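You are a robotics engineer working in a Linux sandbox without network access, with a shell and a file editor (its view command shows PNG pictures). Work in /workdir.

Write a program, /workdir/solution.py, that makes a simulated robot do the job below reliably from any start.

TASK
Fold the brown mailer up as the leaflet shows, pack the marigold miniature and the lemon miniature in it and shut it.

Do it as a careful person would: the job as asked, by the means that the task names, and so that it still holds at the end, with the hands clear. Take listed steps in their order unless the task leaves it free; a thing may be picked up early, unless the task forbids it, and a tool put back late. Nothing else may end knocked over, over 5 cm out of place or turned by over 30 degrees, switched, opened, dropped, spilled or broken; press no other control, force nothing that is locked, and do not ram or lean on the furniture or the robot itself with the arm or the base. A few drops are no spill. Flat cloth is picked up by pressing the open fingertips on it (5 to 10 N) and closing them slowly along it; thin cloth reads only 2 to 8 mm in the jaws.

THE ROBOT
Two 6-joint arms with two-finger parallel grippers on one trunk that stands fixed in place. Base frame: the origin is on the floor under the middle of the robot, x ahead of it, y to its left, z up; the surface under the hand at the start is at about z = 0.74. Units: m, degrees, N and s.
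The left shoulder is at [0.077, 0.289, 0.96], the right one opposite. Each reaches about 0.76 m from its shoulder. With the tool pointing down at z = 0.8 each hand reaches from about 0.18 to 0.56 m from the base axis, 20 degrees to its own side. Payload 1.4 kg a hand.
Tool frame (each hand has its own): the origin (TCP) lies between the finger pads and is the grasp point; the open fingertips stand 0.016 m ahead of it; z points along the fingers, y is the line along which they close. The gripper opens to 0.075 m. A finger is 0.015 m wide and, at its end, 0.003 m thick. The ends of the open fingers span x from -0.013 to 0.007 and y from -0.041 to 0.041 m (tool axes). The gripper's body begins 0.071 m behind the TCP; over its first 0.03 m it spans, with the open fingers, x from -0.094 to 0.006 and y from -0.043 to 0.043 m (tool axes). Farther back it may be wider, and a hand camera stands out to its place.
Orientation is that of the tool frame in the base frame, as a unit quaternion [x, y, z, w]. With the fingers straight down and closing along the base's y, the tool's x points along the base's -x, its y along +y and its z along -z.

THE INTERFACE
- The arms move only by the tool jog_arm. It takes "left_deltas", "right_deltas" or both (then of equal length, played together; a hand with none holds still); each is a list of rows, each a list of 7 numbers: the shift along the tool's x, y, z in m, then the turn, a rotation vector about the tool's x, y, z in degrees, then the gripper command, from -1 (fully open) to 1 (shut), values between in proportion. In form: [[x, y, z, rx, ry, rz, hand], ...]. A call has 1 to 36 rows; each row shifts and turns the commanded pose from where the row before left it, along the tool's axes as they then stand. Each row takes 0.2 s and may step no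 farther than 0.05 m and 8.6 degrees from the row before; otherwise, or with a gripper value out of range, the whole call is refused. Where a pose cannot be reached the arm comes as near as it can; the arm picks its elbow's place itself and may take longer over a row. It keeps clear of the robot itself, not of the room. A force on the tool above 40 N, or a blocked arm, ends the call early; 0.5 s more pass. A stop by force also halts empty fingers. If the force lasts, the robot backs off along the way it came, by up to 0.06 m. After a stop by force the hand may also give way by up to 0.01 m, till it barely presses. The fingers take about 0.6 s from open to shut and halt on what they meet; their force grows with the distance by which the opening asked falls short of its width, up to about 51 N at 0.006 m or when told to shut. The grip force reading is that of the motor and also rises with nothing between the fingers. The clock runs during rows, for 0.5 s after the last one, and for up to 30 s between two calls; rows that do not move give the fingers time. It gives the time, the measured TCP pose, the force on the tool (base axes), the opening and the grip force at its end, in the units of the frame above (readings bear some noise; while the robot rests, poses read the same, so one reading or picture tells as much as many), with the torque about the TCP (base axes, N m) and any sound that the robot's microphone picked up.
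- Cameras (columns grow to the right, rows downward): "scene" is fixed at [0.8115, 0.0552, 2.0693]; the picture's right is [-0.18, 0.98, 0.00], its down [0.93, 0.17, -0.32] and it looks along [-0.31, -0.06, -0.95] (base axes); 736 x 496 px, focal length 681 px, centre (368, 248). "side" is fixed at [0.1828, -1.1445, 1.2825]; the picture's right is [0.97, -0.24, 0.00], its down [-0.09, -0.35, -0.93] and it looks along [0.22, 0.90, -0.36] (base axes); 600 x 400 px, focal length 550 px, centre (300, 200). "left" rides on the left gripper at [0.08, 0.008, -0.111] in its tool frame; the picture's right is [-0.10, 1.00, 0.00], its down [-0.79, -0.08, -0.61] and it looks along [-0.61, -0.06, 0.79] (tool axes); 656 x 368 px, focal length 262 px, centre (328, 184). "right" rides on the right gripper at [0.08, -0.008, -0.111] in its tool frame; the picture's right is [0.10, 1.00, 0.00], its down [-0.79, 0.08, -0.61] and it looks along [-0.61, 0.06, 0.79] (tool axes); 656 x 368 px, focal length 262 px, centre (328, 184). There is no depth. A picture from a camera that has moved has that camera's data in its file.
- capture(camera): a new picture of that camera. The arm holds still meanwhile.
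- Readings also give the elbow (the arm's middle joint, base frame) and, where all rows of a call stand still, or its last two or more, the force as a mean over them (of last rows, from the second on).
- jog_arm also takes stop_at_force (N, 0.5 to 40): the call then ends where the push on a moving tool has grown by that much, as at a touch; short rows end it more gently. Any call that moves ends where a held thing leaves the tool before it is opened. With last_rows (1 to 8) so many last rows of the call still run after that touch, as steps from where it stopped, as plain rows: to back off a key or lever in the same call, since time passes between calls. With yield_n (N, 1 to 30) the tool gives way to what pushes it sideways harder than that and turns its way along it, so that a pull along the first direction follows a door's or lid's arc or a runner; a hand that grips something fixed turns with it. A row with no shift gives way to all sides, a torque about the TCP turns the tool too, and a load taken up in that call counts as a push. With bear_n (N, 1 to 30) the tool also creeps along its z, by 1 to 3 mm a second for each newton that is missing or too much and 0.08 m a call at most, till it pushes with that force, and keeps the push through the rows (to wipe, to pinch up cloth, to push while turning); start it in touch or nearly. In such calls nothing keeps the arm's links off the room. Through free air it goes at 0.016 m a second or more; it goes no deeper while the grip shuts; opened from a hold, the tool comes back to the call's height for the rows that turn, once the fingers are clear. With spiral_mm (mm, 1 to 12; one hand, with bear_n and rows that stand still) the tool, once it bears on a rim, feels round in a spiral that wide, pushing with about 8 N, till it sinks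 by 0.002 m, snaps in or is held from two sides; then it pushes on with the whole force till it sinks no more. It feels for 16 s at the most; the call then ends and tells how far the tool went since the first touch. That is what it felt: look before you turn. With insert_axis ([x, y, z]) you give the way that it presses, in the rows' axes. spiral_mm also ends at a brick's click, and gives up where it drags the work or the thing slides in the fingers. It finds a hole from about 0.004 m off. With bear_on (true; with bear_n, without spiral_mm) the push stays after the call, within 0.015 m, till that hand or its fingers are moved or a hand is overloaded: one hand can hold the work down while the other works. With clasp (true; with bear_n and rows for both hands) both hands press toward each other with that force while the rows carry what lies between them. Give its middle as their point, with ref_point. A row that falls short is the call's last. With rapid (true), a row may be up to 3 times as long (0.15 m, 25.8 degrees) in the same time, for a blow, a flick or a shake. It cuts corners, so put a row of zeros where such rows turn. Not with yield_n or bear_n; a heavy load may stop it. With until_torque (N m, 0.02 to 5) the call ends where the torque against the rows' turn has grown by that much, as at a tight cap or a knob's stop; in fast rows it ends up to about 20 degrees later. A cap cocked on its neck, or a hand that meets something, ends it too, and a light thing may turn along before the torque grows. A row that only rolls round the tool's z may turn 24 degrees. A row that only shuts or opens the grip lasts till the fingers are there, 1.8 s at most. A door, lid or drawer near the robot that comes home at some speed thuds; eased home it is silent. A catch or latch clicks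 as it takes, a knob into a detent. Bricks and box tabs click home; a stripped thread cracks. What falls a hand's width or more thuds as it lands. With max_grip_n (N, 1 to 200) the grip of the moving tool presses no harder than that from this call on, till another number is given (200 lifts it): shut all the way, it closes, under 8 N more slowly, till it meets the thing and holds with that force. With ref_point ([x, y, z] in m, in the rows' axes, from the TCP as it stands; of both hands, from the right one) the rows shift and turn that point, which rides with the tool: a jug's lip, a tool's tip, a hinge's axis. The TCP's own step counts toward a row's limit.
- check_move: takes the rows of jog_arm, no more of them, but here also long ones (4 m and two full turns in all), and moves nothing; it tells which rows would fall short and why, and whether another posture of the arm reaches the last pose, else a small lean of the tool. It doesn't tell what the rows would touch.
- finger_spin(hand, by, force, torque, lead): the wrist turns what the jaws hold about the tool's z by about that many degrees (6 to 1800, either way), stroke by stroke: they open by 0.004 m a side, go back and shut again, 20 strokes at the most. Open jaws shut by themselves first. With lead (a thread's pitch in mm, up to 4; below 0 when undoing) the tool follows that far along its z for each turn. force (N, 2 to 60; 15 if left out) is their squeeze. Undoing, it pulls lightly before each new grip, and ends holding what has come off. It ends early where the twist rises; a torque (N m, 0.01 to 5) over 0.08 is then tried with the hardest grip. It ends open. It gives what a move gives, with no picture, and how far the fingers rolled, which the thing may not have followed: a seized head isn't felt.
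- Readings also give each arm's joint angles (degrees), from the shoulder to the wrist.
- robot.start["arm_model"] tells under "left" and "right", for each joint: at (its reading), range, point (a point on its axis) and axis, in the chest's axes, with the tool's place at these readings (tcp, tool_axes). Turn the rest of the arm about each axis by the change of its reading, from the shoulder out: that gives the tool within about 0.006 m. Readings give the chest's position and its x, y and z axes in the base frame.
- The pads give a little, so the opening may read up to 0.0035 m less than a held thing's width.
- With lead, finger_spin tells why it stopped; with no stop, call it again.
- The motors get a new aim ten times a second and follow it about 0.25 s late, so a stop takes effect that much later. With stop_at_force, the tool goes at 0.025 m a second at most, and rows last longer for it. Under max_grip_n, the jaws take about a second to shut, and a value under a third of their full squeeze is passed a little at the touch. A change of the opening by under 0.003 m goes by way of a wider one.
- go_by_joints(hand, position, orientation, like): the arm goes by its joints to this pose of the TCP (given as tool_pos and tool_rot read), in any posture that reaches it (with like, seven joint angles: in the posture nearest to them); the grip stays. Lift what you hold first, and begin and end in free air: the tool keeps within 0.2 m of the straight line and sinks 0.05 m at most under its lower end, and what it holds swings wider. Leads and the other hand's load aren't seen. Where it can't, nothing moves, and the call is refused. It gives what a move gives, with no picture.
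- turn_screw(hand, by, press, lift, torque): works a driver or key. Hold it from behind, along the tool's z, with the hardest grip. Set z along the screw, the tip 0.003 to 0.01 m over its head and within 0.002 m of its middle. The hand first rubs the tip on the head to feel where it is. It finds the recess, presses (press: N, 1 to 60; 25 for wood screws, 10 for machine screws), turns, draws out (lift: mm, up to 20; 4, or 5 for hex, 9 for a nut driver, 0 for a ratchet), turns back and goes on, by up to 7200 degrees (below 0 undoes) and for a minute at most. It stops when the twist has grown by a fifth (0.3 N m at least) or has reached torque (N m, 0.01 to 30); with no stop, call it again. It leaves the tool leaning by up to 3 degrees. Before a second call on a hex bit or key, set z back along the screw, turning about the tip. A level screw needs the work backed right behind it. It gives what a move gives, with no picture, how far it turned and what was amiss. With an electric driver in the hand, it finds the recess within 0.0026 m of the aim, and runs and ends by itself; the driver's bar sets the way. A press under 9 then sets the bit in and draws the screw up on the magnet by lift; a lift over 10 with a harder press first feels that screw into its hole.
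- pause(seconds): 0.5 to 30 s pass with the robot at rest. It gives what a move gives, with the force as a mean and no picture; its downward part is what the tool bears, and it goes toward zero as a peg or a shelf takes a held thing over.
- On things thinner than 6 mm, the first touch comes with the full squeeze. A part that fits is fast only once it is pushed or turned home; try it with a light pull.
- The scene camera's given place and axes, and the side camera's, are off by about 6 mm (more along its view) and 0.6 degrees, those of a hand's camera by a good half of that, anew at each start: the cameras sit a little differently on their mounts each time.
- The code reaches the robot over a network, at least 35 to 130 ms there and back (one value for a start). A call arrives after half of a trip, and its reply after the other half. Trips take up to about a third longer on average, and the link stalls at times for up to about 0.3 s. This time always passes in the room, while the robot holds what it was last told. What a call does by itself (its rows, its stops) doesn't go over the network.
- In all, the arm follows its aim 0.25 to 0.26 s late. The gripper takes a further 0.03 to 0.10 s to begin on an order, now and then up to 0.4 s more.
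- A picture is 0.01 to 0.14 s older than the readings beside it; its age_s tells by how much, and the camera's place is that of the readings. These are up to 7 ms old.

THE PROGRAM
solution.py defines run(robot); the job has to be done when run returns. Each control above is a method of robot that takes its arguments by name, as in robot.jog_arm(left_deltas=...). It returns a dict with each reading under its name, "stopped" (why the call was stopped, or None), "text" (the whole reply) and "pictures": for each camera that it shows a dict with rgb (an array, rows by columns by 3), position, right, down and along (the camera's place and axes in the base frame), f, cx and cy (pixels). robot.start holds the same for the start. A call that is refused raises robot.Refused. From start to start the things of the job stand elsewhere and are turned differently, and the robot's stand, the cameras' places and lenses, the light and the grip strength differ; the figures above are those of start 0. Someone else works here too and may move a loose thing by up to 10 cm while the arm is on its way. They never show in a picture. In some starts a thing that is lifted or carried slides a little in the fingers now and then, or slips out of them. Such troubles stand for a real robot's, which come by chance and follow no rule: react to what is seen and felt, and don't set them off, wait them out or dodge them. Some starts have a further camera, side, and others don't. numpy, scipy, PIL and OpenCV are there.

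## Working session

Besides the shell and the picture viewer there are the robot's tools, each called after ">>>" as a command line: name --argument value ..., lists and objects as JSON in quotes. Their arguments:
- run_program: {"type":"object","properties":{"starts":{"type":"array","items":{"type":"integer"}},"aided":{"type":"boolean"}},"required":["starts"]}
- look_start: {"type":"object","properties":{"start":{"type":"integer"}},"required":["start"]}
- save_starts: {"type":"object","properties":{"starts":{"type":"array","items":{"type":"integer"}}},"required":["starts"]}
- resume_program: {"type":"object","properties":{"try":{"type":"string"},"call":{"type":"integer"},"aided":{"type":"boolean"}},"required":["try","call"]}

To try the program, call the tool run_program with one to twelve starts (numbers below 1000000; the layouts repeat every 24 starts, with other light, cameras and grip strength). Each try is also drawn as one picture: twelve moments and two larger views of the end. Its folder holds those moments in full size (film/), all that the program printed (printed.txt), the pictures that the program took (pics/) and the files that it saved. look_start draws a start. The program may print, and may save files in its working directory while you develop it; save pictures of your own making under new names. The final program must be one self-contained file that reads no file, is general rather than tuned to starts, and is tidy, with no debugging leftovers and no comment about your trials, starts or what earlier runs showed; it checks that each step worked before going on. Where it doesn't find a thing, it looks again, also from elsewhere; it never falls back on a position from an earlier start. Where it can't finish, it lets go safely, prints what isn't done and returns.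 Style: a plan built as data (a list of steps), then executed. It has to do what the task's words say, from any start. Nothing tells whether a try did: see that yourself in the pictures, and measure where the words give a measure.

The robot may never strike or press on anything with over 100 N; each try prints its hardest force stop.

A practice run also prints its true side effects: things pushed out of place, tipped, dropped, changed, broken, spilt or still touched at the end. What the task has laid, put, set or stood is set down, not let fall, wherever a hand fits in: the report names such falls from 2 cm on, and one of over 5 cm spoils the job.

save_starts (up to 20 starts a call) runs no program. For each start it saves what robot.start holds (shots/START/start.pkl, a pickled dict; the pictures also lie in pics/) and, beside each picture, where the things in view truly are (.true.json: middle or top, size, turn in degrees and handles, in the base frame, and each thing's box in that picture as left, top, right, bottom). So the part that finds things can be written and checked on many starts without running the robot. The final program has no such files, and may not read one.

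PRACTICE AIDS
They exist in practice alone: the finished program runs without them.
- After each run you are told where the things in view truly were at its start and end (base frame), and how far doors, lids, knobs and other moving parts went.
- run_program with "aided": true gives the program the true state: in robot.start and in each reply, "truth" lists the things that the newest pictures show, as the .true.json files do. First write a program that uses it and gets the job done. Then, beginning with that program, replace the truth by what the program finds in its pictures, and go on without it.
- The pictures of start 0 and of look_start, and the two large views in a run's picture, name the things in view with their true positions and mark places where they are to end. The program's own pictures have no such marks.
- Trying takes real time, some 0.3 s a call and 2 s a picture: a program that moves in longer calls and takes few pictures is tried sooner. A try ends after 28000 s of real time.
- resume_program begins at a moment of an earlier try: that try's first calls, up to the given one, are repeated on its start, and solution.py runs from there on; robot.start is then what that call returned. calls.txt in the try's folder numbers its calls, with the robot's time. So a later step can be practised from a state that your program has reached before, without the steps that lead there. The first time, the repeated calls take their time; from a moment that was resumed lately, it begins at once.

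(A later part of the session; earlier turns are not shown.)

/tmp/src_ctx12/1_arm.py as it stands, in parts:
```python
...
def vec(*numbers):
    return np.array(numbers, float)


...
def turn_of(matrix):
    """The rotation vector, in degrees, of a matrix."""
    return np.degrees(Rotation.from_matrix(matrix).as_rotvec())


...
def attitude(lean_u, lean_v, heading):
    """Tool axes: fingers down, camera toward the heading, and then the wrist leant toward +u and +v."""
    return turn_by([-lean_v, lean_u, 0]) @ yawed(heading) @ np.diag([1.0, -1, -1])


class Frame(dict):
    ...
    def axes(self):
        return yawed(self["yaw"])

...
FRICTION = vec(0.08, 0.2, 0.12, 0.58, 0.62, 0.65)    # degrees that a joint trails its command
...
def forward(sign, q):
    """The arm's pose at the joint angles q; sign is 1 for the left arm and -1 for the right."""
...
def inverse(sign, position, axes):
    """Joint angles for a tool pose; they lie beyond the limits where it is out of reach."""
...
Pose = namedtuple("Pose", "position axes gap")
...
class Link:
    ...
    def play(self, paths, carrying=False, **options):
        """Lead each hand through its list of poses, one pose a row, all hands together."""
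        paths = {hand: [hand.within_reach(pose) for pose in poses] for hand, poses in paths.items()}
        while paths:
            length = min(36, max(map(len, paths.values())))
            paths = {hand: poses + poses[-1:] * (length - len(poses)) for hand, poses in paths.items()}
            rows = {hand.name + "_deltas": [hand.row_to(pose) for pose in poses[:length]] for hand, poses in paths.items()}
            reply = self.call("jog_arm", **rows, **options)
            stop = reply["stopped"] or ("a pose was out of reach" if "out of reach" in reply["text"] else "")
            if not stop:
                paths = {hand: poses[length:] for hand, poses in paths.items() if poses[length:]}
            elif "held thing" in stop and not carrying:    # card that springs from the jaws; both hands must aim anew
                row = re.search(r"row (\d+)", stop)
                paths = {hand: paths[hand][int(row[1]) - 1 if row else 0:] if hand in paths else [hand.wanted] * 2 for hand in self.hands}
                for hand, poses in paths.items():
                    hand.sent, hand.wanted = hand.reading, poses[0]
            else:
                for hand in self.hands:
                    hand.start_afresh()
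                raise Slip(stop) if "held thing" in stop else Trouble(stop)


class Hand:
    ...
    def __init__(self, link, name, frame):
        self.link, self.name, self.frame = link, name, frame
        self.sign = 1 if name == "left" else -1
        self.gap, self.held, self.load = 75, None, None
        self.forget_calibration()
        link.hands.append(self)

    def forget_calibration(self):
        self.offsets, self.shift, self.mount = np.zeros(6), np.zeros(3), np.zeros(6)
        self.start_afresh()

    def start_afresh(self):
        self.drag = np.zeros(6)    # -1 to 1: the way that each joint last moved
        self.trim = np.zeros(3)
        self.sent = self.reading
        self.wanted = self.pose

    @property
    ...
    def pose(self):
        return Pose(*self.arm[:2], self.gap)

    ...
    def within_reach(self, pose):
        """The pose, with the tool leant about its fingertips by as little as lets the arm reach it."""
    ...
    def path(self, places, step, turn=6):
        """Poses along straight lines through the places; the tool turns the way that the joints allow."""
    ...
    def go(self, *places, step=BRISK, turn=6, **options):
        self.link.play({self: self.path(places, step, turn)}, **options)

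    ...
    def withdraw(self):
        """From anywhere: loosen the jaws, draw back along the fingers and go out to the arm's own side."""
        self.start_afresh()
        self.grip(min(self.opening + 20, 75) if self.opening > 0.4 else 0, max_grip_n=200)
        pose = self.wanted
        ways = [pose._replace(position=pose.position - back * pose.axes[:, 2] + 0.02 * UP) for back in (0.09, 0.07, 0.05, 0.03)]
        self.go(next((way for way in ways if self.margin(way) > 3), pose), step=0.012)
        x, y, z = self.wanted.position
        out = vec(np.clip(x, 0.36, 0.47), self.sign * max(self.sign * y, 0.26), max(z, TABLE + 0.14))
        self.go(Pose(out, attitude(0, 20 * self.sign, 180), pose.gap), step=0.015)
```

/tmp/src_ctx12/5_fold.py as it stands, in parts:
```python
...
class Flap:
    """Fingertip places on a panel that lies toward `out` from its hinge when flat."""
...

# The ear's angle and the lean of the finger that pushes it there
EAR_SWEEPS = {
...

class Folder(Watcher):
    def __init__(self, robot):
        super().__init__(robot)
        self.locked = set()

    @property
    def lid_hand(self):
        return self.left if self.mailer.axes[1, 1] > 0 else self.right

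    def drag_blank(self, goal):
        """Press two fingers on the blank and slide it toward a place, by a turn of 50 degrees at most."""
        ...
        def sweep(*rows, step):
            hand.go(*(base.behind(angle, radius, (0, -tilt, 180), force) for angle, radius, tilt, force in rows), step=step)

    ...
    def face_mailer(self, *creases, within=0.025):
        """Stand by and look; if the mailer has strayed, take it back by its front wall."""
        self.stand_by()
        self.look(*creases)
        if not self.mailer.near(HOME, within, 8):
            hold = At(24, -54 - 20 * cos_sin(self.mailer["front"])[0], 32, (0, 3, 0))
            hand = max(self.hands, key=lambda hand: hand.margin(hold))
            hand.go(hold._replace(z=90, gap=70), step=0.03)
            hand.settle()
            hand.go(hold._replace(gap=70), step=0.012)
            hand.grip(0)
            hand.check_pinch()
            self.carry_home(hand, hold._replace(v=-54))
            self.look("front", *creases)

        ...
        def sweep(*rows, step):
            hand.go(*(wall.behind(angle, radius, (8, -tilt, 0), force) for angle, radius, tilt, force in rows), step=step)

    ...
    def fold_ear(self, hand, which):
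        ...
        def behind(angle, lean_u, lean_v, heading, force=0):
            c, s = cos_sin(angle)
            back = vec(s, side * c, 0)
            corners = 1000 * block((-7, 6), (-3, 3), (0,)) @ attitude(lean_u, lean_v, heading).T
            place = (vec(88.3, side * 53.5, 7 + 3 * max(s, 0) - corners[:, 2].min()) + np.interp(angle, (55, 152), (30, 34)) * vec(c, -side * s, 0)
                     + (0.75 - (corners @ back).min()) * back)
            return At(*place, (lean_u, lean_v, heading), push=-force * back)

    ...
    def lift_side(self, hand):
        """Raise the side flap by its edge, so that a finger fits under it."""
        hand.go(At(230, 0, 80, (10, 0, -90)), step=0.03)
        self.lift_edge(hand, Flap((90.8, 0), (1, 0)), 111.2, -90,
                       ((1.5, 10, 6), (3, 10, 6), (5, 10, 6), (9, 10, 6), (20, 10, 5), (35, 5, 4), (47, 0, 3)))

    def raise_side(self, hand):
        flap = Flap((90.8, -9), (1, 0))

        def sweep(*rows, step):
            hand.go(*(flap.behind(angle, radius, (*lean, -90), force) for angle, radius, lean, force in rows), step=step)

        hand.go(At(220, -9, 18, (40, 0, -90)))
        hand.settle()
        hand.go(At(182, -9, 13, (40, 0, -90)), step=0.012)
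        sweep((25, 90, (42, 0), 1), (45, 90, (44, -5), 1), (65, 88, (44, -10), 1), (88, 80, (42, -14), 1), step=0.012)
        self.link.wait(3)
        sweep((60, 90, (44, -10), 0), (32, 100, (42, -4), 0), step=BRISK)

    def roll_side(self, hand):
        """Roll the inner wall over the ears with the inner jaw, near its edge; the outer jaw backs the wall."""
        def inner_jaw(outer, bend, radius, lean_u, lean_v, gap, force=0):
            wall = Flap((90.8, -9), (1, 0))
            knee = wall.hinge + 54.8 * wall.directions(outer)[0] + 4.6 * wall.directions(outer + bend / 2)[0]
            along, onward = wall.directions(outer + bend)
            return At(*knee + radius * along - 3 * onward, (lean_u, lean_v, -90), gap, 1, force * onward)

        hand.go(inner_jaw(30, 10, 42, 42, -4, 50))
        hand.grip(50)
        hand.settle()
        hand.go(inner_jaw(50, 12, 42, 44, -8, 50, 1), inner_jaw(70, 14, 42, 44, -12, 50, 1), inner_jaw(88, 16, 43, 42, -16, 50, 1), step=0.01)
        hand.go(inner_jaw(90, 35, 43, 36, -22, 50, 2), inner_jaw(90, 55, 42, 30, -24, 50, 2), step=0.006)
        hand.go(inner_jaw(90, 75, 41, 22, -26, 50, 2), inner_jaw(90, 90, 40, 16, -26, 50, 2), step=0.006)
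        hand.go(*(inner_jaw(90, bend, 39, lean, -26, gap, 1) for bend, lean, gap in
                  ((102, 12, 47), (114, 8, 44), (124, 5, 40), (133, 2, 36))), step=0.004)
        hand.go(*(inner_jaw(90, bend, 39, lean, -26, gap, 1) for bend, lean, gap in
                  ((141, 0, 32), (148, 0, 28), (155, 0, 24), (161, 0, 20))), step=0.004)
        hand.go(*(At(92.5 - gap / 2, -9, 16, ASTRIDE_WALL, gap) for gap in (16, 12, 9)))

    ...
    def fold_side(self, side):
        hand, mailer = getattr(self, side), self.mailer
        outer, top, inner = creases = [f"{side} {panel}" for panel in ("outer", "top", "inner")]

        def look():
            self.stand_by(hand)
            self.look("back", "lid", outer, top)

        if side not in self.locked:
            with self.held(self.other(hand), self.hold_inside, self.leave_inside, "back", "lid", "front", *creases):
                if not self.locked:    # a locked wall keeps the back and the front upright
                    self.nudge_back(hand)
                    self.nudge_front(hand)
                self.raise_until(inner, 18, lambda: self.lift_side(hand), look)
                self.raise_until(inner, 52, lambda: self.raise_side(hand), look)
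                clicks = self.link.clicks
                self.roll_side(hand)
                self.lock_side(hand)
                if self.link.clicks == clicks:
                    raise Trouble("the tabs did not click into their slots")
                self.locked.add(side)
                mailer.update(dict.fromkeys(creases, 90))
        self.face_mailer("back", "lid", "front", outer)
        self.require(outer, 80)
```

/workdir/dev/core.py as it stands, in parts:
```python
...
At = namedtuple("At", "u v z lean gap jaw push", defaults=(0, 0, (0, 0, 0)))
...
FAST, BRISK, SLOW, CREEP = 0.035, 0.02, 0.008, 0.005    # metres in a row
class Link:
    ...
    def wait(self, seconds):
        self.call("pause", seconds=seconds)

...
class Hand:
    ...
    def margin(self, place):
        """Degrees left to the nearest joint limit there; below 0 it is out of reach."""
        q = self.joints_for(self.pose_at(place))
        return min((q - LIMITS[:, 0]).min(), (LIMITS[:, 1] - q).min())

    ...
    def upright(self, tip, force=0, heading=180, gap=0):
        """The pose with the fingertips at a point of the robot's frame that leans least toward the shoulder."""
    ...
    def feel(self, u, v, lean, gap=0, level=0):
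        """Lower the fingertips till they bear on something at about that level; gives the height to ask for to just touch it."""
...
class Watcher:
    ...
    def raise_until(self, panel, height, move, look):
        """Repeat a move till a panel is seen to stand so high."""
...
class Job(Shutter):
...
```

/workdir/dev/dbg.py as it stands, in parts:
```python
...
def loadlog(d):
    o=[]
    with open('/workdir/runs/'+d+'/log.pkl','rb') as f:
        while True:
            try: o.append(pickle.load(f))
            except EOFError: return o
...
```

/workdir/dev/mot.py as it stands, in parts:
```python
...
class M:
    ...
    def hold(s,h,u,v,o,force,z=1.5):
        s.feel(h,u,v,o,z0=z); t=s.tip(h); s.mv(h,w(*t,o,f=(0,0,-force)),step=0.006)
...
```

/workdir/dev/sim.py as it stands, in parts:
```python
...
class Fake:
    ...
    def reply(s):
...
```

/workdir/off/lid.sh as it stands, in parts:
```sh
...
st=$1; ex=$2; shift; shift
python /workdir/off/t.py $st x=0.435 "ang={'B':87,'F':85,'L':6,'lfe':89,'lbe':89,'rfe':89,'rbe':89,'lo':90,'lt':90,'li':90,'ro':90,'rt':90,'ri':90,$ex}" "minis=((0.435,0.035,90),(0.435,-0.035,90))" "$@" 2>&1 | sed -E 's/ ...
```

```bash
cd /workdir && python - <<'E'
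import re
p='src/1_arm.py'; s=open(p).read()
s=s.replace('''        paths = {hand: [hand.within_reach(pose) for pose in poses] for hand, poses in paths.items()}
''','''        paths = {hand: [hand.within_reach(pose) for pose in poses] for hand, poses in paths.items() if poses}
''')
s=s.replace('''                for hand in self.hands:
                    hand.start_afresh()
                raise Slip''','''                for hand in self.hands if reply["stopped"] else paths:
                    hand.sent = hand.reading
                    hand.start_afresh()
                raise Slip''')
s=s.replace('''        self.gap, self.held, self.load = 75, None, None
        self.forget_calibration()
''','''        self.gap, self.held, self.load = 75, None, None
        self.sent = self.reading    # the robot's commanded pose
        self.forget_calibration()
''')
s=s.replace('''        self.trim = np.zeros(3)
        self.sent = self.reading
        self.wanted = self.pose
''','''        self.trim = np.zeros(3)
        self.wanted = self.pose
''')
s=s.replace('''        self.go(Pose(out, attitude(0, 20 * self.sign, 180), pose.gap), step=0.015)
''','''        self.go(Pose(out, attitude(0, 20 * self.sign, 180), pose.gap), step=0.015)
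        self.sent = forward(self.sign, inverse(self.sign, *self.reading) + FRICTION * self.drag)[:2]
''')
open(p,'w').write(s)
E
cat > off/sync.py <<'E'
import sys,glob; sys.path.insert(0,'/workdir/dev')
from dbg import *
for d in ['074_start34','074_start36','074_start32','074_start25','074_start43','074_start38']:
    L=loadlog(d); o=[]
    for e in L:
        if e['control']=='jog_arm' and e['where'].startswith(('stand_by','rest')):
            for n,sg in(('left',1),('right',-1)):
                h=e['hands'][n]; r=e['readings']; rd=(vec(*r[n+'_tool_pos']),Rotation.from_quat(r[n+'_tool_rot']).as_matrix())
                p,a=forward(sg,inverse(sg,*rd)+FRICTION*h['drag'])[:2]
                o.append((e['n'],sg,1000*np.linalg.norm(p-h['sent'][0]),np.linalg.norm(turn_of(a.T@h['sent'][1]))))
    o=np.array(o); print(d)
    for sg in(1,-1): print('  ',' '.join('%d:%.0f/%.1f'%(n,x,y) for n,s,x,y in o[o[:,1]==sg][::3]))
E
python off/sync.py; sed -n 49,130p dev/sim.py
```

```text
074_start34
   1:2/0.3 74:2/1.2 145:1/0.5 229:4/1.0 291:1/0.3 348:5/1.5 389:4/0.7 451:3/1.3 506:4/1.3 557:3/0.5
   1:2/0.5 74:3/1.0 145:3/0.3 229:2/0.4 291:6/1.5 348:2/0.2 389:2/0.8 451:1/0.3 506:1/0.4 557:5/1.3
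074_start36
   1:5/0.9 66:4/0.7 137:2/0.2 223:4/1.1 287:1/0.2 345:6/1.7 385:6/0.7 444:3/1.2 499:2/1.1 551:6/1.2
   1:2/0.1 66:3/0.9 137:1/0.3 223:1/0.2 287:4/1.3 345:1/0.1 385:6/1.0 444:3/0.3 499:2/0.5 551:5/1.6
074_start32
   1:1/1.1 78:3/1.0 148:1/0.2 232:2/0.9 296:2/0.4 352:5/1.5 389:1/0.3 442:3/1.1 486:2/0.3 548:2/0.7
   1:2/0.3 78:3/1.0 148:2/0.3 232:4/0.4 296:5/1.5 352:1/0.2 389:3/0.9 442:16/2.8 486:3/0.8 548:4/0.5
074_start25
   1:2/1.0 77:4/0.6 104:1/0.5 167:20/15.3 243:20/15.1 277:22/14.6 305:4/0.8 370:3/1.1 442:3/1.8 508:43/8.9 555:4/1.4 639:2/0.6 683:2/0.3 742:2/0.5
   1:2/0.4 77:3/1.2 104:2/1.5 167:3/1.6 243:3/0.8 277:3/1.0 305:2/0.4 370:4/1.7 442:48/10.2 508:5/1.1 555:5/0.8 639:10/2.2 683:4/1.2 742:2/0.9
074_start43
   1:2/0.5 89:3/0.4 171:2/0.2 225:2/0.1 301:2/1.0 359:44/9.4 415:5/1.4 470:4/1.4 514:5/1.3 572:3/1.2 617:5/1.1 669:4/1.1
   1:2/0.4 89:9/1.7 171:2/0.3 225:5/1.0 301:45/9.5 359:3/0.6 415:4/1.0 470:14/3.3 514:1/0.4 572:3/0.5 617:2/0.5 669:2/1.3
074_start38
   1:2/0.3 82:4/1.1 174:1/0.4 227:2/0.2 299:3/0.9 364:43/9.1 403:3/1.3 444:2/1.2 510:5/1.1
   1:2/0.9 82:4/0.8 174:1/0.4 227:1/0.8 299:45/10.0 364:2/0.6 403:3/1.0 444:2/0.8 510:3/0.4
class Fake:
    class Refused(Exception): pass
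    def __init__(s,c=(0.41,0.0),yaw=-90,seed=None,ang=None,err=1.0,minis=()):
        rng=np.random.default_rng(seed); s.rng=rng; e=0 if seed is None else err
        s.m=m=mujoco.MjModel.from_xml_string(xml(c,yaw,0.5+e*rng.uniform(-.1,.15),minis)); s.d=d=mujoco.MjData(m)
        s.K=[k for k in PAN if k!='base']; s.qa=A([m.joint(k).qposadr[0] for k in s.K]); s.ji=A([m.joint(k).id for k in s.K]); s.ln=A([PAN[k][4] for k in s.K])/1000
        s.mx=np.zeros(len(s.K)); s.th0=np.zeros(len(s.K)); s.ratio=0.53*(1+e*rng.uniform(-.05,.05)); s.cmd={}; s.g={}; s.touch={}; s.gap=(9,''); s.snaps=[]; s.marg=(999,)
        for k,a in (ang or {}).items():
            i=s.K.index(k); s.mx[i]=a/s.ratio/1.2+10 if a>0 else 0; s.th0[i]=a-min(9,a/6); d.qpos[s.qa[i]]=np.radians(a)
        s.aq={h:A([m.joint(h+str(i)).qposadr[0] for i in range(6)]) for h in HANDS}; s.av={h:A([m.joint(h+str(i)).dofadr[0] for i in range(6)]) for h in HANDS}
        for n,h in enumerate(HANDS):
            s.cmd[h]=(A([0.3,SG[h]*0.35,0.97]),D); s.g[h]=1; q=s.q(h,*s.cmd[h]); d.qpos[s.aq[h]]=q; d.ctrl[8*n:8*n+6]=q
            m.body(h+'true').pos[:]=e*rng.normal(size=3)*[0.002,0.002,0.001]; m.body(h+'true').quat[:]=np.roll(Rot.from_rotvec(e*rng.normal(size=3)*0.04).as_quat(),1)
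        s.aim=d.ctrl.copy(); s.run(0.3); s.start=s.reply()
    def q(s,h,p,R):
        q,mg=ik(h,p,R); s.marg=min(s.marg,(round(float(mg)),h[0],*[int(x) for x in q])); q=np.clip(q,LIM[:,0],LIM[:,1]); q[4]-=90; return np.radians(q)
    def crease(s):
        a=np.degrees(s.d.qpos[s.qa]); s.mx=np.maximum(s.mx,abs(a)); mx=np.maximum(s.mx,10); w=mx-s.ratio*(mx-10); k=0.62*s.ln*(1+0.003*mx)/w; band=0.17*s.ln/k
        for sg in(1,-1):
            x=sg*a; p=sg*s.th0; full=lambda r:np.minimum(np.maximum(r*(x-10)-band,0),x-w) if r==s.ratio else np.where(x>10,r*(x-10)-band,-999)
            p=np.maximum(p,np.minimum(x-w-band*(x>10)*0,np.maximum(s.ratio*(x-10)-band,0))); p+=np.maximum(0,full(s.ratio*1.2)-p)*0.005/2.2; s.th0=sg*p
        s.m.jnt_stiffness[s.ji]=np.degrees(k); s.m.qpos_spring[s.qa]=np.radians(s.th0)
        A_=dict(zip(s.K,a))
        for n,k in enumerate('rl'):
            if abs(A_[k+'o']-90)<7 and abs(A_[k+'o']+A_[k+'t']+A_[k+'i']-270)<4 and A_[k+'t']>55: s.d.eq_active[3*n:3*n+3]=1
    def run(s,T):
        m,d=s.m,s.d
        for i in range(int(round(T/0.005))):
            k=np.tile([0.035]*6+[0.03]*2,2); d.ctrl[:]+=(s.aim-d.ctrl)*k; s.crease(); mujoco.mj_step(m,d,5)
            if i%10==0:
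                for j,c in enumerate(d.contact):
                    a,b=m.geom(c.geom1).name,m.geom(c.geom2).name
                    if '.' in a or '.' in b:
                        F=np.zeros(6); mujoco.mj_contactForce(m,d,j,F); key=':'.join(sorted((a,b),key=lambda x:'.' not in x)).replace('fing1','f').replace('fing-1','f'); s.touch[key]=max(s.touch.get(key,0),F[0])
    def hands_gap(s):
        G={h:[i for i in range(s.m.ngeom) if s.m.geom(i).name.startswith(h+'.')] for h in 'lr'}
        return min((round(1000*(mujoco.mj_geomDistance(s.m,s.d,a,b,0.12,None) or 0.12)),s.m.geom(a).name+'/'+s.m.geom(b).name) for a in G['l'] for b in G['r'])
    def jog_arm(s,left_deltas=None,right_deltas=None,max_grip_n=None,**kw):
        rows={h:r for h,r in(('left',left_deltas),('right',right_deltas)) if r}
        assert all(np.linalg.norm(x[:3])<=.05 and np.linalg.norm(x[3:6])<=8.6 and abs(x[6])<=1 for r in rows.values() for x in r)
        for h in rows:
            if max_grip_n:
                for k in(1,-1): s.m.actuator(f'{h}f{k}').forcerange[0]=-min(51,max_grip_n)
        for i in range(len(next(iter(rows.values())))):
            for half in(0,1):
                for h,r in rows.items():
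                    p,R=s.cmd[h]; x=A(r[i]); n=8*HANDS.index(h); t=0.5+half/2
                    c=(p+R@x[:3]*t,R@Rot.from_rotvec(np.radians(x[3:6])*t).as_matrix()); s.aim[n:n+6]=s.q(h,*c); s.aim[n+6:n+8]=0.0375*(1-x[6])/2-(0.003 if x[6]>=1 else 0)*(s.opening(h)>0.0005)
                    if half: s.cmd[h]=c
                s.run(0.1)
            g=s.hands_gap(); s.gap=min(s.gap,g) if s.gap[1] else g
        s.run(0.5); return s.reply()
    def opening(s,h): return float(sum(s.d.joint(f'{h}f{k}').qpos[0] for k in(1,-1)))
    def pause(s,seconds): s.run(seconds); return s.reply()
    def capture(s,camera): r=s.reply(); r['pictures']={camera:None}; return r
    def reply(s):
        m,d=s.m,s.d; r={'time':d.time,'stopped':None,'text':'','pictures':{}}
        for n,h in enumerate(HANDS):
            b=d.body(h); r[h+'_tool_pos']=b.xpos.copy(); r[h+'_tool_rot']=np.roll(b.xquat,-1); r[h+"_opening"]=max(0,s.opening(h))+0.001*any(k.startswith(h[0]+".f:") and "table" not in k and v>15 for k,v in s.touch.items())*(s.opening(h)<0.001); r[h+'_grasp_force']=abs(d.actuator_force[8*n+6])
            Jp,Jr=np.zeros((3,m.nv)),np.zeros((3,m.nv)); mujoco.mj_jacBody(m,d,Jp,Jr,b.id); J=np.vstack([Jp,Jr])[:,s.av[h]]
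            r[h+'_ft_force']=-np.linalg.lstsq(J.T,d.actuator_force[8*n:8*n+6],rcond=1e-3)[0][:3].round(1)
        b=d.body('base'); R=b.xmat.reshape(3,3)
        r['truth']=[{'name':'brown mailer','centre':[round(float(x),4) for x in b.xpos],'yaw':round(float(np.degrees(np.arctan2(R[1,0],R[0,0]))),1),'tilt':round(float(np.degrees(np.arccos(min(1,R[2,2]))))),'R':R.copy()}]
        r['truth']+=[{'name':'brown mailer '+NAME[k],'now':round(float(np.degrees(d.qpos[q])),1)} for k,q in zip(s.K,s.qa)]
        return r
    def report(s):
        o=' '.join(f'{k}={v:.0f}' for k,v in s.touch.items())+f' | gap{s.gap[0]}{" "+s.gap[1] if s.gap[0]<25 else ""} lim{s.marg[:2] if s.marg[0]>15 else s.marg}'; s.touch={}; s.gap=(9,''); s.marg=(999,); return o
    def shapes(s):
        from scipy.spatial import ConvexHull
        m,d=s.m,s.d; out=[]
        for i in range(m.ngeom):
            g=m.geom(i); t=g.type[0]; z=g.size
            if t==0 or g.name[2:] in('upper',): continue
            if t==7: k=g.dataid[0]; V=m.mesh_vert[m.mesh_vertadr[k]:m.mesh_vertadr[k]+m.mesh_vertnum[k]]
            elif t==6: V=A([[a,b,c] for a in(-1,1) for b in(-1,1) for c in(-1,1)])*z
            else: V=A([[z[0]*np.cos(a),z[0]*np.sin(a),c*z[1]] for a in np.arange(10)*0.628 for c in(-1,1)])
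            V=V@d.geom_xmat[i].reshape(3,3).T+d.geom_xpos[i]; H=ConvexHull(V)
            out.append((V,H.simplices,H.equations[:,:3],(150,90,80) if g.name[:2]=='l.' else (80,130,80) if g.name[:2]=='r.' else (200,200,255) if g.name[0]=='m' else (110,170,220)))
        return out
    def shot(s,tag=''): s.snaps.append((tag,s.shapes(),s.d.body('base').xpos.copy()))
    def sheet(s,path='/workdir/v/a.jpg',views=((-25,35),),cols=4,size=360,span=0.46,only=None):
        T=[]
```

```bash
cd /workdir && python - <<'E'
p='src/1_arm.py'; s=open(p).read()
s=s.replace('''        self.sent = forward(self.sign, inverse(self.sign, *self.reading) + FRICTION * self.drag)[:2]
''','''        aimed = forward(self.sign, inverse(self.sign, *self.reading) + FRICTION * self.drag)
        if np.linalg.norm(turn_of(aimed.axes.T @ self.sent[1])) > 3:    # a call that ended early has left the two at odds
            self.sent = aimed[:2]
''')
open(p,'w').write(s)
p='src/5_fold.py'; s=open(p).read()
s=s.replace("side * 53.5, 7 + 3 * max(s, 0)","side * 53.5, EAR_HEIGHT + 3 * max(s, 0)").replace("# The ear's angle and","EAR_HEIGHT = 7\n# The ear's angle and")
open(p,'w').write(s)
p='off/t.py'; s=open(p).read()
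s=s.replace("r=Fake(","for k in list(a):\n    if k.isupper(): setattr(core,k,a[k])\nr=Fake(",1)
open(p,'w').write(s)
E
for h in 1 3 5 7 10 13 16; do echo "h=$h"; python off/t.py fold_ears:left x=0.42 "ang={'B':75,'F':82,'L':3,'rfe':88,'rbe':88}" only=0 EAR_HEIGHT=$h 2>&1 | grep -E "fold_ear<|TROUBLE" | sed -n '3,4p;9,10p' | cut -c1-150; done
```

```text
h=1
[11 28s] fold_ear<fold_ears: F=79 B=69 lbe=94 l(87 22 7.5) F(3 2 4)  r.f:base=20 l.f:lbe=2 | gap120 lim(31, 'l')
[12 30s] fold_ear<fold_ears: B=57 lbe=140 l(59 35 6.0) F(3 -1 -5)  r.f:base=19 l.f:lbe=2 | gap47 lim(22, 'l')
[17 45s] fold_ear<fold_ears: lfe=100 l(90 -24 5.7) F(3 -5 3)  r.f:base=19 l.f:lfe=2 l.f:lo=3 | gap91 lim(21, 'l')
[18 46s] fold_ear<fold_ears: F=71 lfe=142 l(64 -28 5.3) F(5 -3 5)  r.f:base=19 l.f:lfe=2 l.f:base=6 | gap90 lim(38, 'l')
h=3
[11 28s] fold_ear<fold_ears: F=79 lbe=100 l(89 25 10.2) F(4 2 4)  r.f:base=19 l.f:lbe=2 | gap120 lim(31, 'l')
[12 30s] fold_ear<fold_ears: B=56 lbe=141 l(61 35 7.1) F(3 -1 -5)  r.f:base=19 l.f:lbe=2 | gap48 lim(22, 'l')
[17 44s] fold_ear<fold_ears: lfe=102 l(88 -22 9.5) F(3 -5 4)  r.f:base=19 l.f:lfe=2 | gap92 lim(21, 'l')
[18 46s] fold_ear<fold_ears: lfe=150 l(63 -32 6.8) F(3 -4 3)  r.f:base=19 l.f:lfe=2 | gap90 lim(38, 'l')
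h=5
[11 28s] fold_ear<fold_ears: F=79 lbe=100 l(89 25 12.1) F(4 2 4)  r.f:base=19 l.f:lbe=2 | gap120 lim(31, 'l')
[12 30s] fold_ear<fold_ears: B=68 lbe=152 l(60 38 11.3) F(3 -1 -5)  r.f:base=19 l.f:lbe=2 | gap57 lim(22, 'l')
[17 44s] fold_ear<fold_ears: lfe=102 l(88 -22 11.5) F(3 -5 4)  r.f:base=19 l.f:lfe=2 | gap92 lim(21, 'l')
[18 46s] fold_ear<fold_ears: F=76 lfe=149 l(63 -32 8.8) F(3 -4 3)  r.f:base=19 l.f:lfe=2 | gap91 lim(38, 'l')
h=7
[11 28s] fold_ear<fold_ears: F=79 lbe=100 l(88 25 14.1) F(4 2 4)  r.f:base=19 l.f:lbe=2 | gap120 lim(31, 'l')
[12 30s] fold_ear<fold_ears: B=67 lbe=151 l(60 38 13.6) F(3 -1 -5)  r.f:base=19 l.f:lbe=2 | gap49 lim(22, 'l')
[17 44s] fold_ear<fold_ears: B=60 lfe=102 l(88 -22 13.6) F(3 -5 4)  r.f:base=19 l.f:lfe=2 | gap92 lim(21, 'l')
[18 46s] fold_ear<fold_ears: F=76 lfe=149 l(63 -32 10.8) F(3 -4 3)  r.f:base=19 l.f:lfe=2 | gap92 lim(38, 'l')
h=10
[11 28s] fold_ear<fold_ears: F=79 B=75 lbe=100 l(88 25 17.0) F(4 2 4)  r.f:base=19 l.f:lbe=3 | gap120 lim(31, 'l')
[12 30s] fold_ear<fold_ears: B=67 lbe=150 l(60 39 17.0) F(3 -1 -5)  r.f:base=19 l.f:lbe=2 | gap49 lim(22, 'l')
[17 44s] fold_ear<fold_ears: lfe=102 l(88 -22 16.6) F(3 -5 4)  r.f:base=19 l.f:lfe=2 | gap92 lim(21, 'l')
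[18 46s] fold_ear<fold_ears: lfe=148 l(63 -33 13.9) F(3 -5 3)  r.f:base=19 l.f:lfe=2 | gap93 lim(38, 'l')
h=13
[11 28s] fold_ear<fold_ears: F=79 B=77 lbe=100 l(88 25 20.0) F(4 2 4)  r.f:base=19 l.f:lbe=2 | gap120 lim(31, 'l')
[12 30s] fold_ear<fold_ears: B=67 lbe=149 l(60 39 20.4) F(3 -1 -5)  r.f:base=19 l.f:lbe=2 | gap50 lim(22, 'l')
[17 44s] fold_ear<fold_ears: F=82 B=61 lfe=102 l(88 -22 19.6) F(3 -5 4)  r.f:base=19 l.f:lfe=2 | gap92 lim(21, 'l')
[18 46s] fold_ear<fold_ears: F=78 lfe=149 l(63 -33 17.4) F(3 -5 3)  r.f:base=19 l.f:lfe=2 | gap95 lim(38, 'l')
h=16
[11 28s] fold_ear<fold_ears: F=79 B=78 lbe=100 l(88 25 23.2) F(4 2 4)  r.f:base=19 l.f:lbe=2 | gap120 lim(31, 'l')
[12 30s] fold_ear<fold_ears: B=68 lbe=148 l(60 40 23.8) F(3 -0 -5)  r.f:base=19 l.f:lbe=2 | gap51 lim(22, 'l')
[17 44s] fold_ear<fold_ears: F=84 B=61 lfe=102 l(88 -23 22.5) F(3 -5 4)  r.f:base=19 l.f:lfe=2 | gap93 lim(21, 'l')
[18 46s] fold_ear<fold_ears: F=79 lfe=149 l(63 -34 20.8) F(3 -5 3)  r.f:base=19 l.f:lfe=2 | gap96 lim(38, 'l')
```

```bash
cd /workdir && python - <<'E'
p='src/5_fold.py'; s=open(p).read()
s=s.replace("EAR_HEIGHT = 7\n","").replace("side * 53.5, EAR_HEIGHT + 3 * max(s, 0)","side * 53.5, 10 + 3 * max(s, 0)")
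a=s.index("    def raise_side(self, hand):"); b=s.index("    def roll_side(self, hand):")
s=s[:a]+'''    def raise_side(self, hand, sweep):
        """Slide a finger along the table under the side flap and sweep that upright."""
        flap, lean = Flap((90.8, -9), (1, 0)), (40, 0, -90)

        def behind(rows, force):
            return [flap.behind(angle, radius, (lean_u, lean_v, -90), force * (angle > 20)) for angle, radius, lean_u, lean_v in rows]

        hand.go(At(220, -9, 40, lean), step=0.03)
        hand.go(At(198, -9, hand.feel(218, -9, lean) + 2, lean), *behind(sweep[:2], 0), step=SLOW)
        hand.go(*behind(sweep[2:], 1), step=0.012)
        self.link.wait(4)
        hand.go(*behind(sweep[-2:1:-1], 0))

'''+s[b:]
s=s.replace('''

class Folder(Watcher):''','''
# The side flap's angle, the fingertip's distance from its hinge and the finger's lean
BY_THE_INNER_WALL = ((6, 103, 40, 0), (14, 98, 40, 0), (27, 92, 42, 0), (45, 90, 44, -5), (65, 88, 44, -10), (88, 80, 42, -14))
BY_THE_OUTER_WALL = ((6, 103, 40, 0), (12, 70, 48, 0), (25, 46, 50, 0), (50, 44, 48, -5), (70, 46, 46, -10), (88, 46, 42, -14))


class Folder(Watcher):''')
s=s.replace('''                self.raise_until(inner, 18, lambda: self.lift_side(hand), look)
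                self.raise_until(inner, 52, lambda: self.raise_side(hand), look)
''','''                self.raise_until(inner, 11, lambda: self.lift_side(hand), look)
                self.raise_until(inner, 45, lambda: self.raise_side(hand, BY_THE_INNER_WALL), look)
                self.raise_until(outer, 32, lambda: self.raise_side(hand, BY_THE_OUTER_WALL), look)
''')
s=s.replace('''            hand.go(hold._replace(z=90, gap=70), step=0.03)
''','''            hand.go(At(170, -85, 105, (15, -10, -10), 70), hold._replace(z=90, gap=70), step=0.03)
''')
open(p,'w').write(s)
E
python build.py; cat off/reach.py; cat > /tmp/m.py <<'E'
import sys; sys.path.insert(0,'/workdir/dev')
from core import *
class R: start={'left_tool_pos':[0.3169,0.1096,0.9522],'left_tool_rot':[0,1,0,0],'right_tool_pos':[0.2558,-0.0961,1.019],'right_tool_rot':[0,1,0,0],'pictures':{}}
j=Job(R); 
for x,y,yaw in((0.415,0,-90),(0.435,-0.02,-90),(0.435,0.0,-97),(0.39,0.02,-83)):
    j.mailer.update(x=x,y=y,yaw=yaw)
    print(x,y,yaw,[round(j.left.margin(At(20,62,2,(lu,lv,-90)))) for lu in(55,48) for lv in(0,4,8)],[round(j.left.margin(At(20,-61,2,l))) for l in((32,-18,205),(40,-18,205),(40,-25,200),(55,-8,-90),(55,-20,-90),(45,-44,-90))])
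E
python /tmp/m.py
```

```text
"joint margins of every move, over logged calibrations and box offsets"
import sys; sys.path.insert(0,'/workdir/off')
from replay import *
import collections,itertools
cals=[[e for e in dbg.loadlog(f'073_start{s}') if e['control']=='cal'][0] for s in (0,1,2,3,5,7,9,10,15,16)]
worst,reach,shelf=(collections.defaultdict(list) for _ in range(3)); BODY=np.vstack([*HAND_PARTS,block((75,100),(-14,14),(-105,-132))]); state={}
def line():
    f=sys._getframe(); o=[]
    while f:
        if f.f_code.co_filename.endswith('core.py') and f.f_code.co_name not in('play','go','together','sweep','<genexpr>','<listcomp>','grip','hold_down','ease_off'): o.append(f'{f.f_code.co_name}:{f.f_lineno}')
        f=f.f_back
    return o[0]
def play(self,paths,**k):
    for h,poses in paths.items():
        Q=np.array([h.joints_for(p) for p in poses]); M=np.minimum(Q-LIMITS[:,0],LIMITS[:,1]-Q); i,j=np.unravel_index(M.argmin(),M.shape)
        worst[line()].append((M.min(),f'q{j+1}={Q[i,j]:.0f} row{i+1}/{len(poses)} {h.name} {state["tag"]}'))
        def far(p):
            R=p.axes; w=p.position-h.shift-R@LINKS[5]-vec(0.06,h.sign*0.3,0.96); l=yawed(-np.degrees(np.arctan2(w[1],w[0])))@R; c,s_=cos_sin(np.degrees(np.arctan2(l[0,2],l[2,2]))); return 1000*(0.5085-np.hypot(np.hypot(*w[:2])-0.02-0.0733*s_,w[2]-0.0733*c))
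        F=[far(p) for p in poses]; reach[line()].append((min(F),f'row{np.argmin(F)+1}/{len(poses)} {h.name} {state["tag"]}'))
        C=[1000*np.maximum(X_[:,0]-0.18,X_[:,2]-0.89).min() for p in poses for X_ in [BODY@p.axes.T+p.position]]; shelf[line()].append((min(C),f'row{np.argmin(C)+1}/{len(poses)} {h.name} {state["tag"]}')); h.wanted=poses[-1]; h.gap=poses[-1].gap
Link.play=play; Link.wait=lambda *a:0; Hand.settle=Hand.check_pinch=lambda s:0; Hand.pose=property(lambda s:s.__dict__.get('wanted') or Pose(vec(0.3,0.4*s.sign,0.95),attitude(0,0,180),0))
def feel(s,u,v,lean,gap=0,level=0): s.go(At(u,v,level,lean,gap)); return level
Hand.feel=feel
Watcher.look=lambda *a,**k:0; Watcher.require=lambda *a:0; Watcher.raise_until=lambda s,p,h,m,l:(m(),l()); Hand.withdraw=lambda s:0; Packer.check_hold=Packer.locate=lambda *a,**k:0
def audit(offs,stages):
    for c,(dx,dy,dyaw) in itertools.product(range(len(cals)),offs):
        j=job_of(cals[c]); state['tag']=f'cal{c} {dx,dy,dyaw}'
        for st,ang in stages:
            j.mailer.update(Mailer({dbg.LONG[k]:v for k,v in ang.items()}),x=X+dx/1000,y=dy/1000,yaw=-90+dyaw)
            for h in j.hands: h.wanted=h.pose_at(STANDBY,HOME)
            try: eval(st)
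            except Trouble as t: pass
X=float(sys.argv[1]); d=eval(sys.argv[2]); S=[('j.fold_front()',dict(B=72,F=52))]
for s in('left','right'): S+=[(f'j.fold_ears("{s}")',dict(B=72,F=86)),(f'j.fold_side("{s}")',dict(B=72,F=78)),(f'j.fold_wing("{s}")',dict(B=86,F=86))]
S+=[('j.seen_in_tray(j.right,"lemon")',dict(B=86)),('j.fold_tuck()',dict(B=86)),('j.shut_lid()',dict(B=86,T=52))]
if __name__=='__main__':
    audit([(0,0,0)]+([(d[0],0,0),(-d[0],0,0),(0,d[0],d[1]),(0,d[0],-d[1]),(0,-d[0],d[1]),(0,-d[0],-d[1])] if d[0] else []),S)
    for name,D,lim in (('joint',worst,5),('reach',reach,float(sys.argv[3])),('shelf',shelf,float(sys.argv[3]))):
        for k,v in sorted(D.items(),key=lambda kv:min(kv[1])):
            if min(v)[0]<lim and not(name=='joint' and 'q3=' in min(v)[1] and 'q3=1' not in min(v)[1][:4]+'x'*(min(v)[1][5]==' ')  ) and not (name=='joint' and min(v)[1][:3]=='q3=' and float(min(v)[1].split()[0][3:])<90): print(name,'%-22s %5.1f %s'%(k,*min(v)))
0.415 0 -90 [36, 34, 29, 43, 35, 26] [18, 18, 11, 43, 36, 7]
0.435 -0.02 -90 [35, 26, 15, 32, 22, 10] [17, 16, 10, 44, 40, 14]
0.435 0.0 -97 [19, 4, -23, 17, 1, -24] [29, 29, 22, 37, 42, 16]
0.39 0.02 -83 [38, 36, 34, 44, 43, 41] [9, 9, 3, 34, 21, -2]
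```

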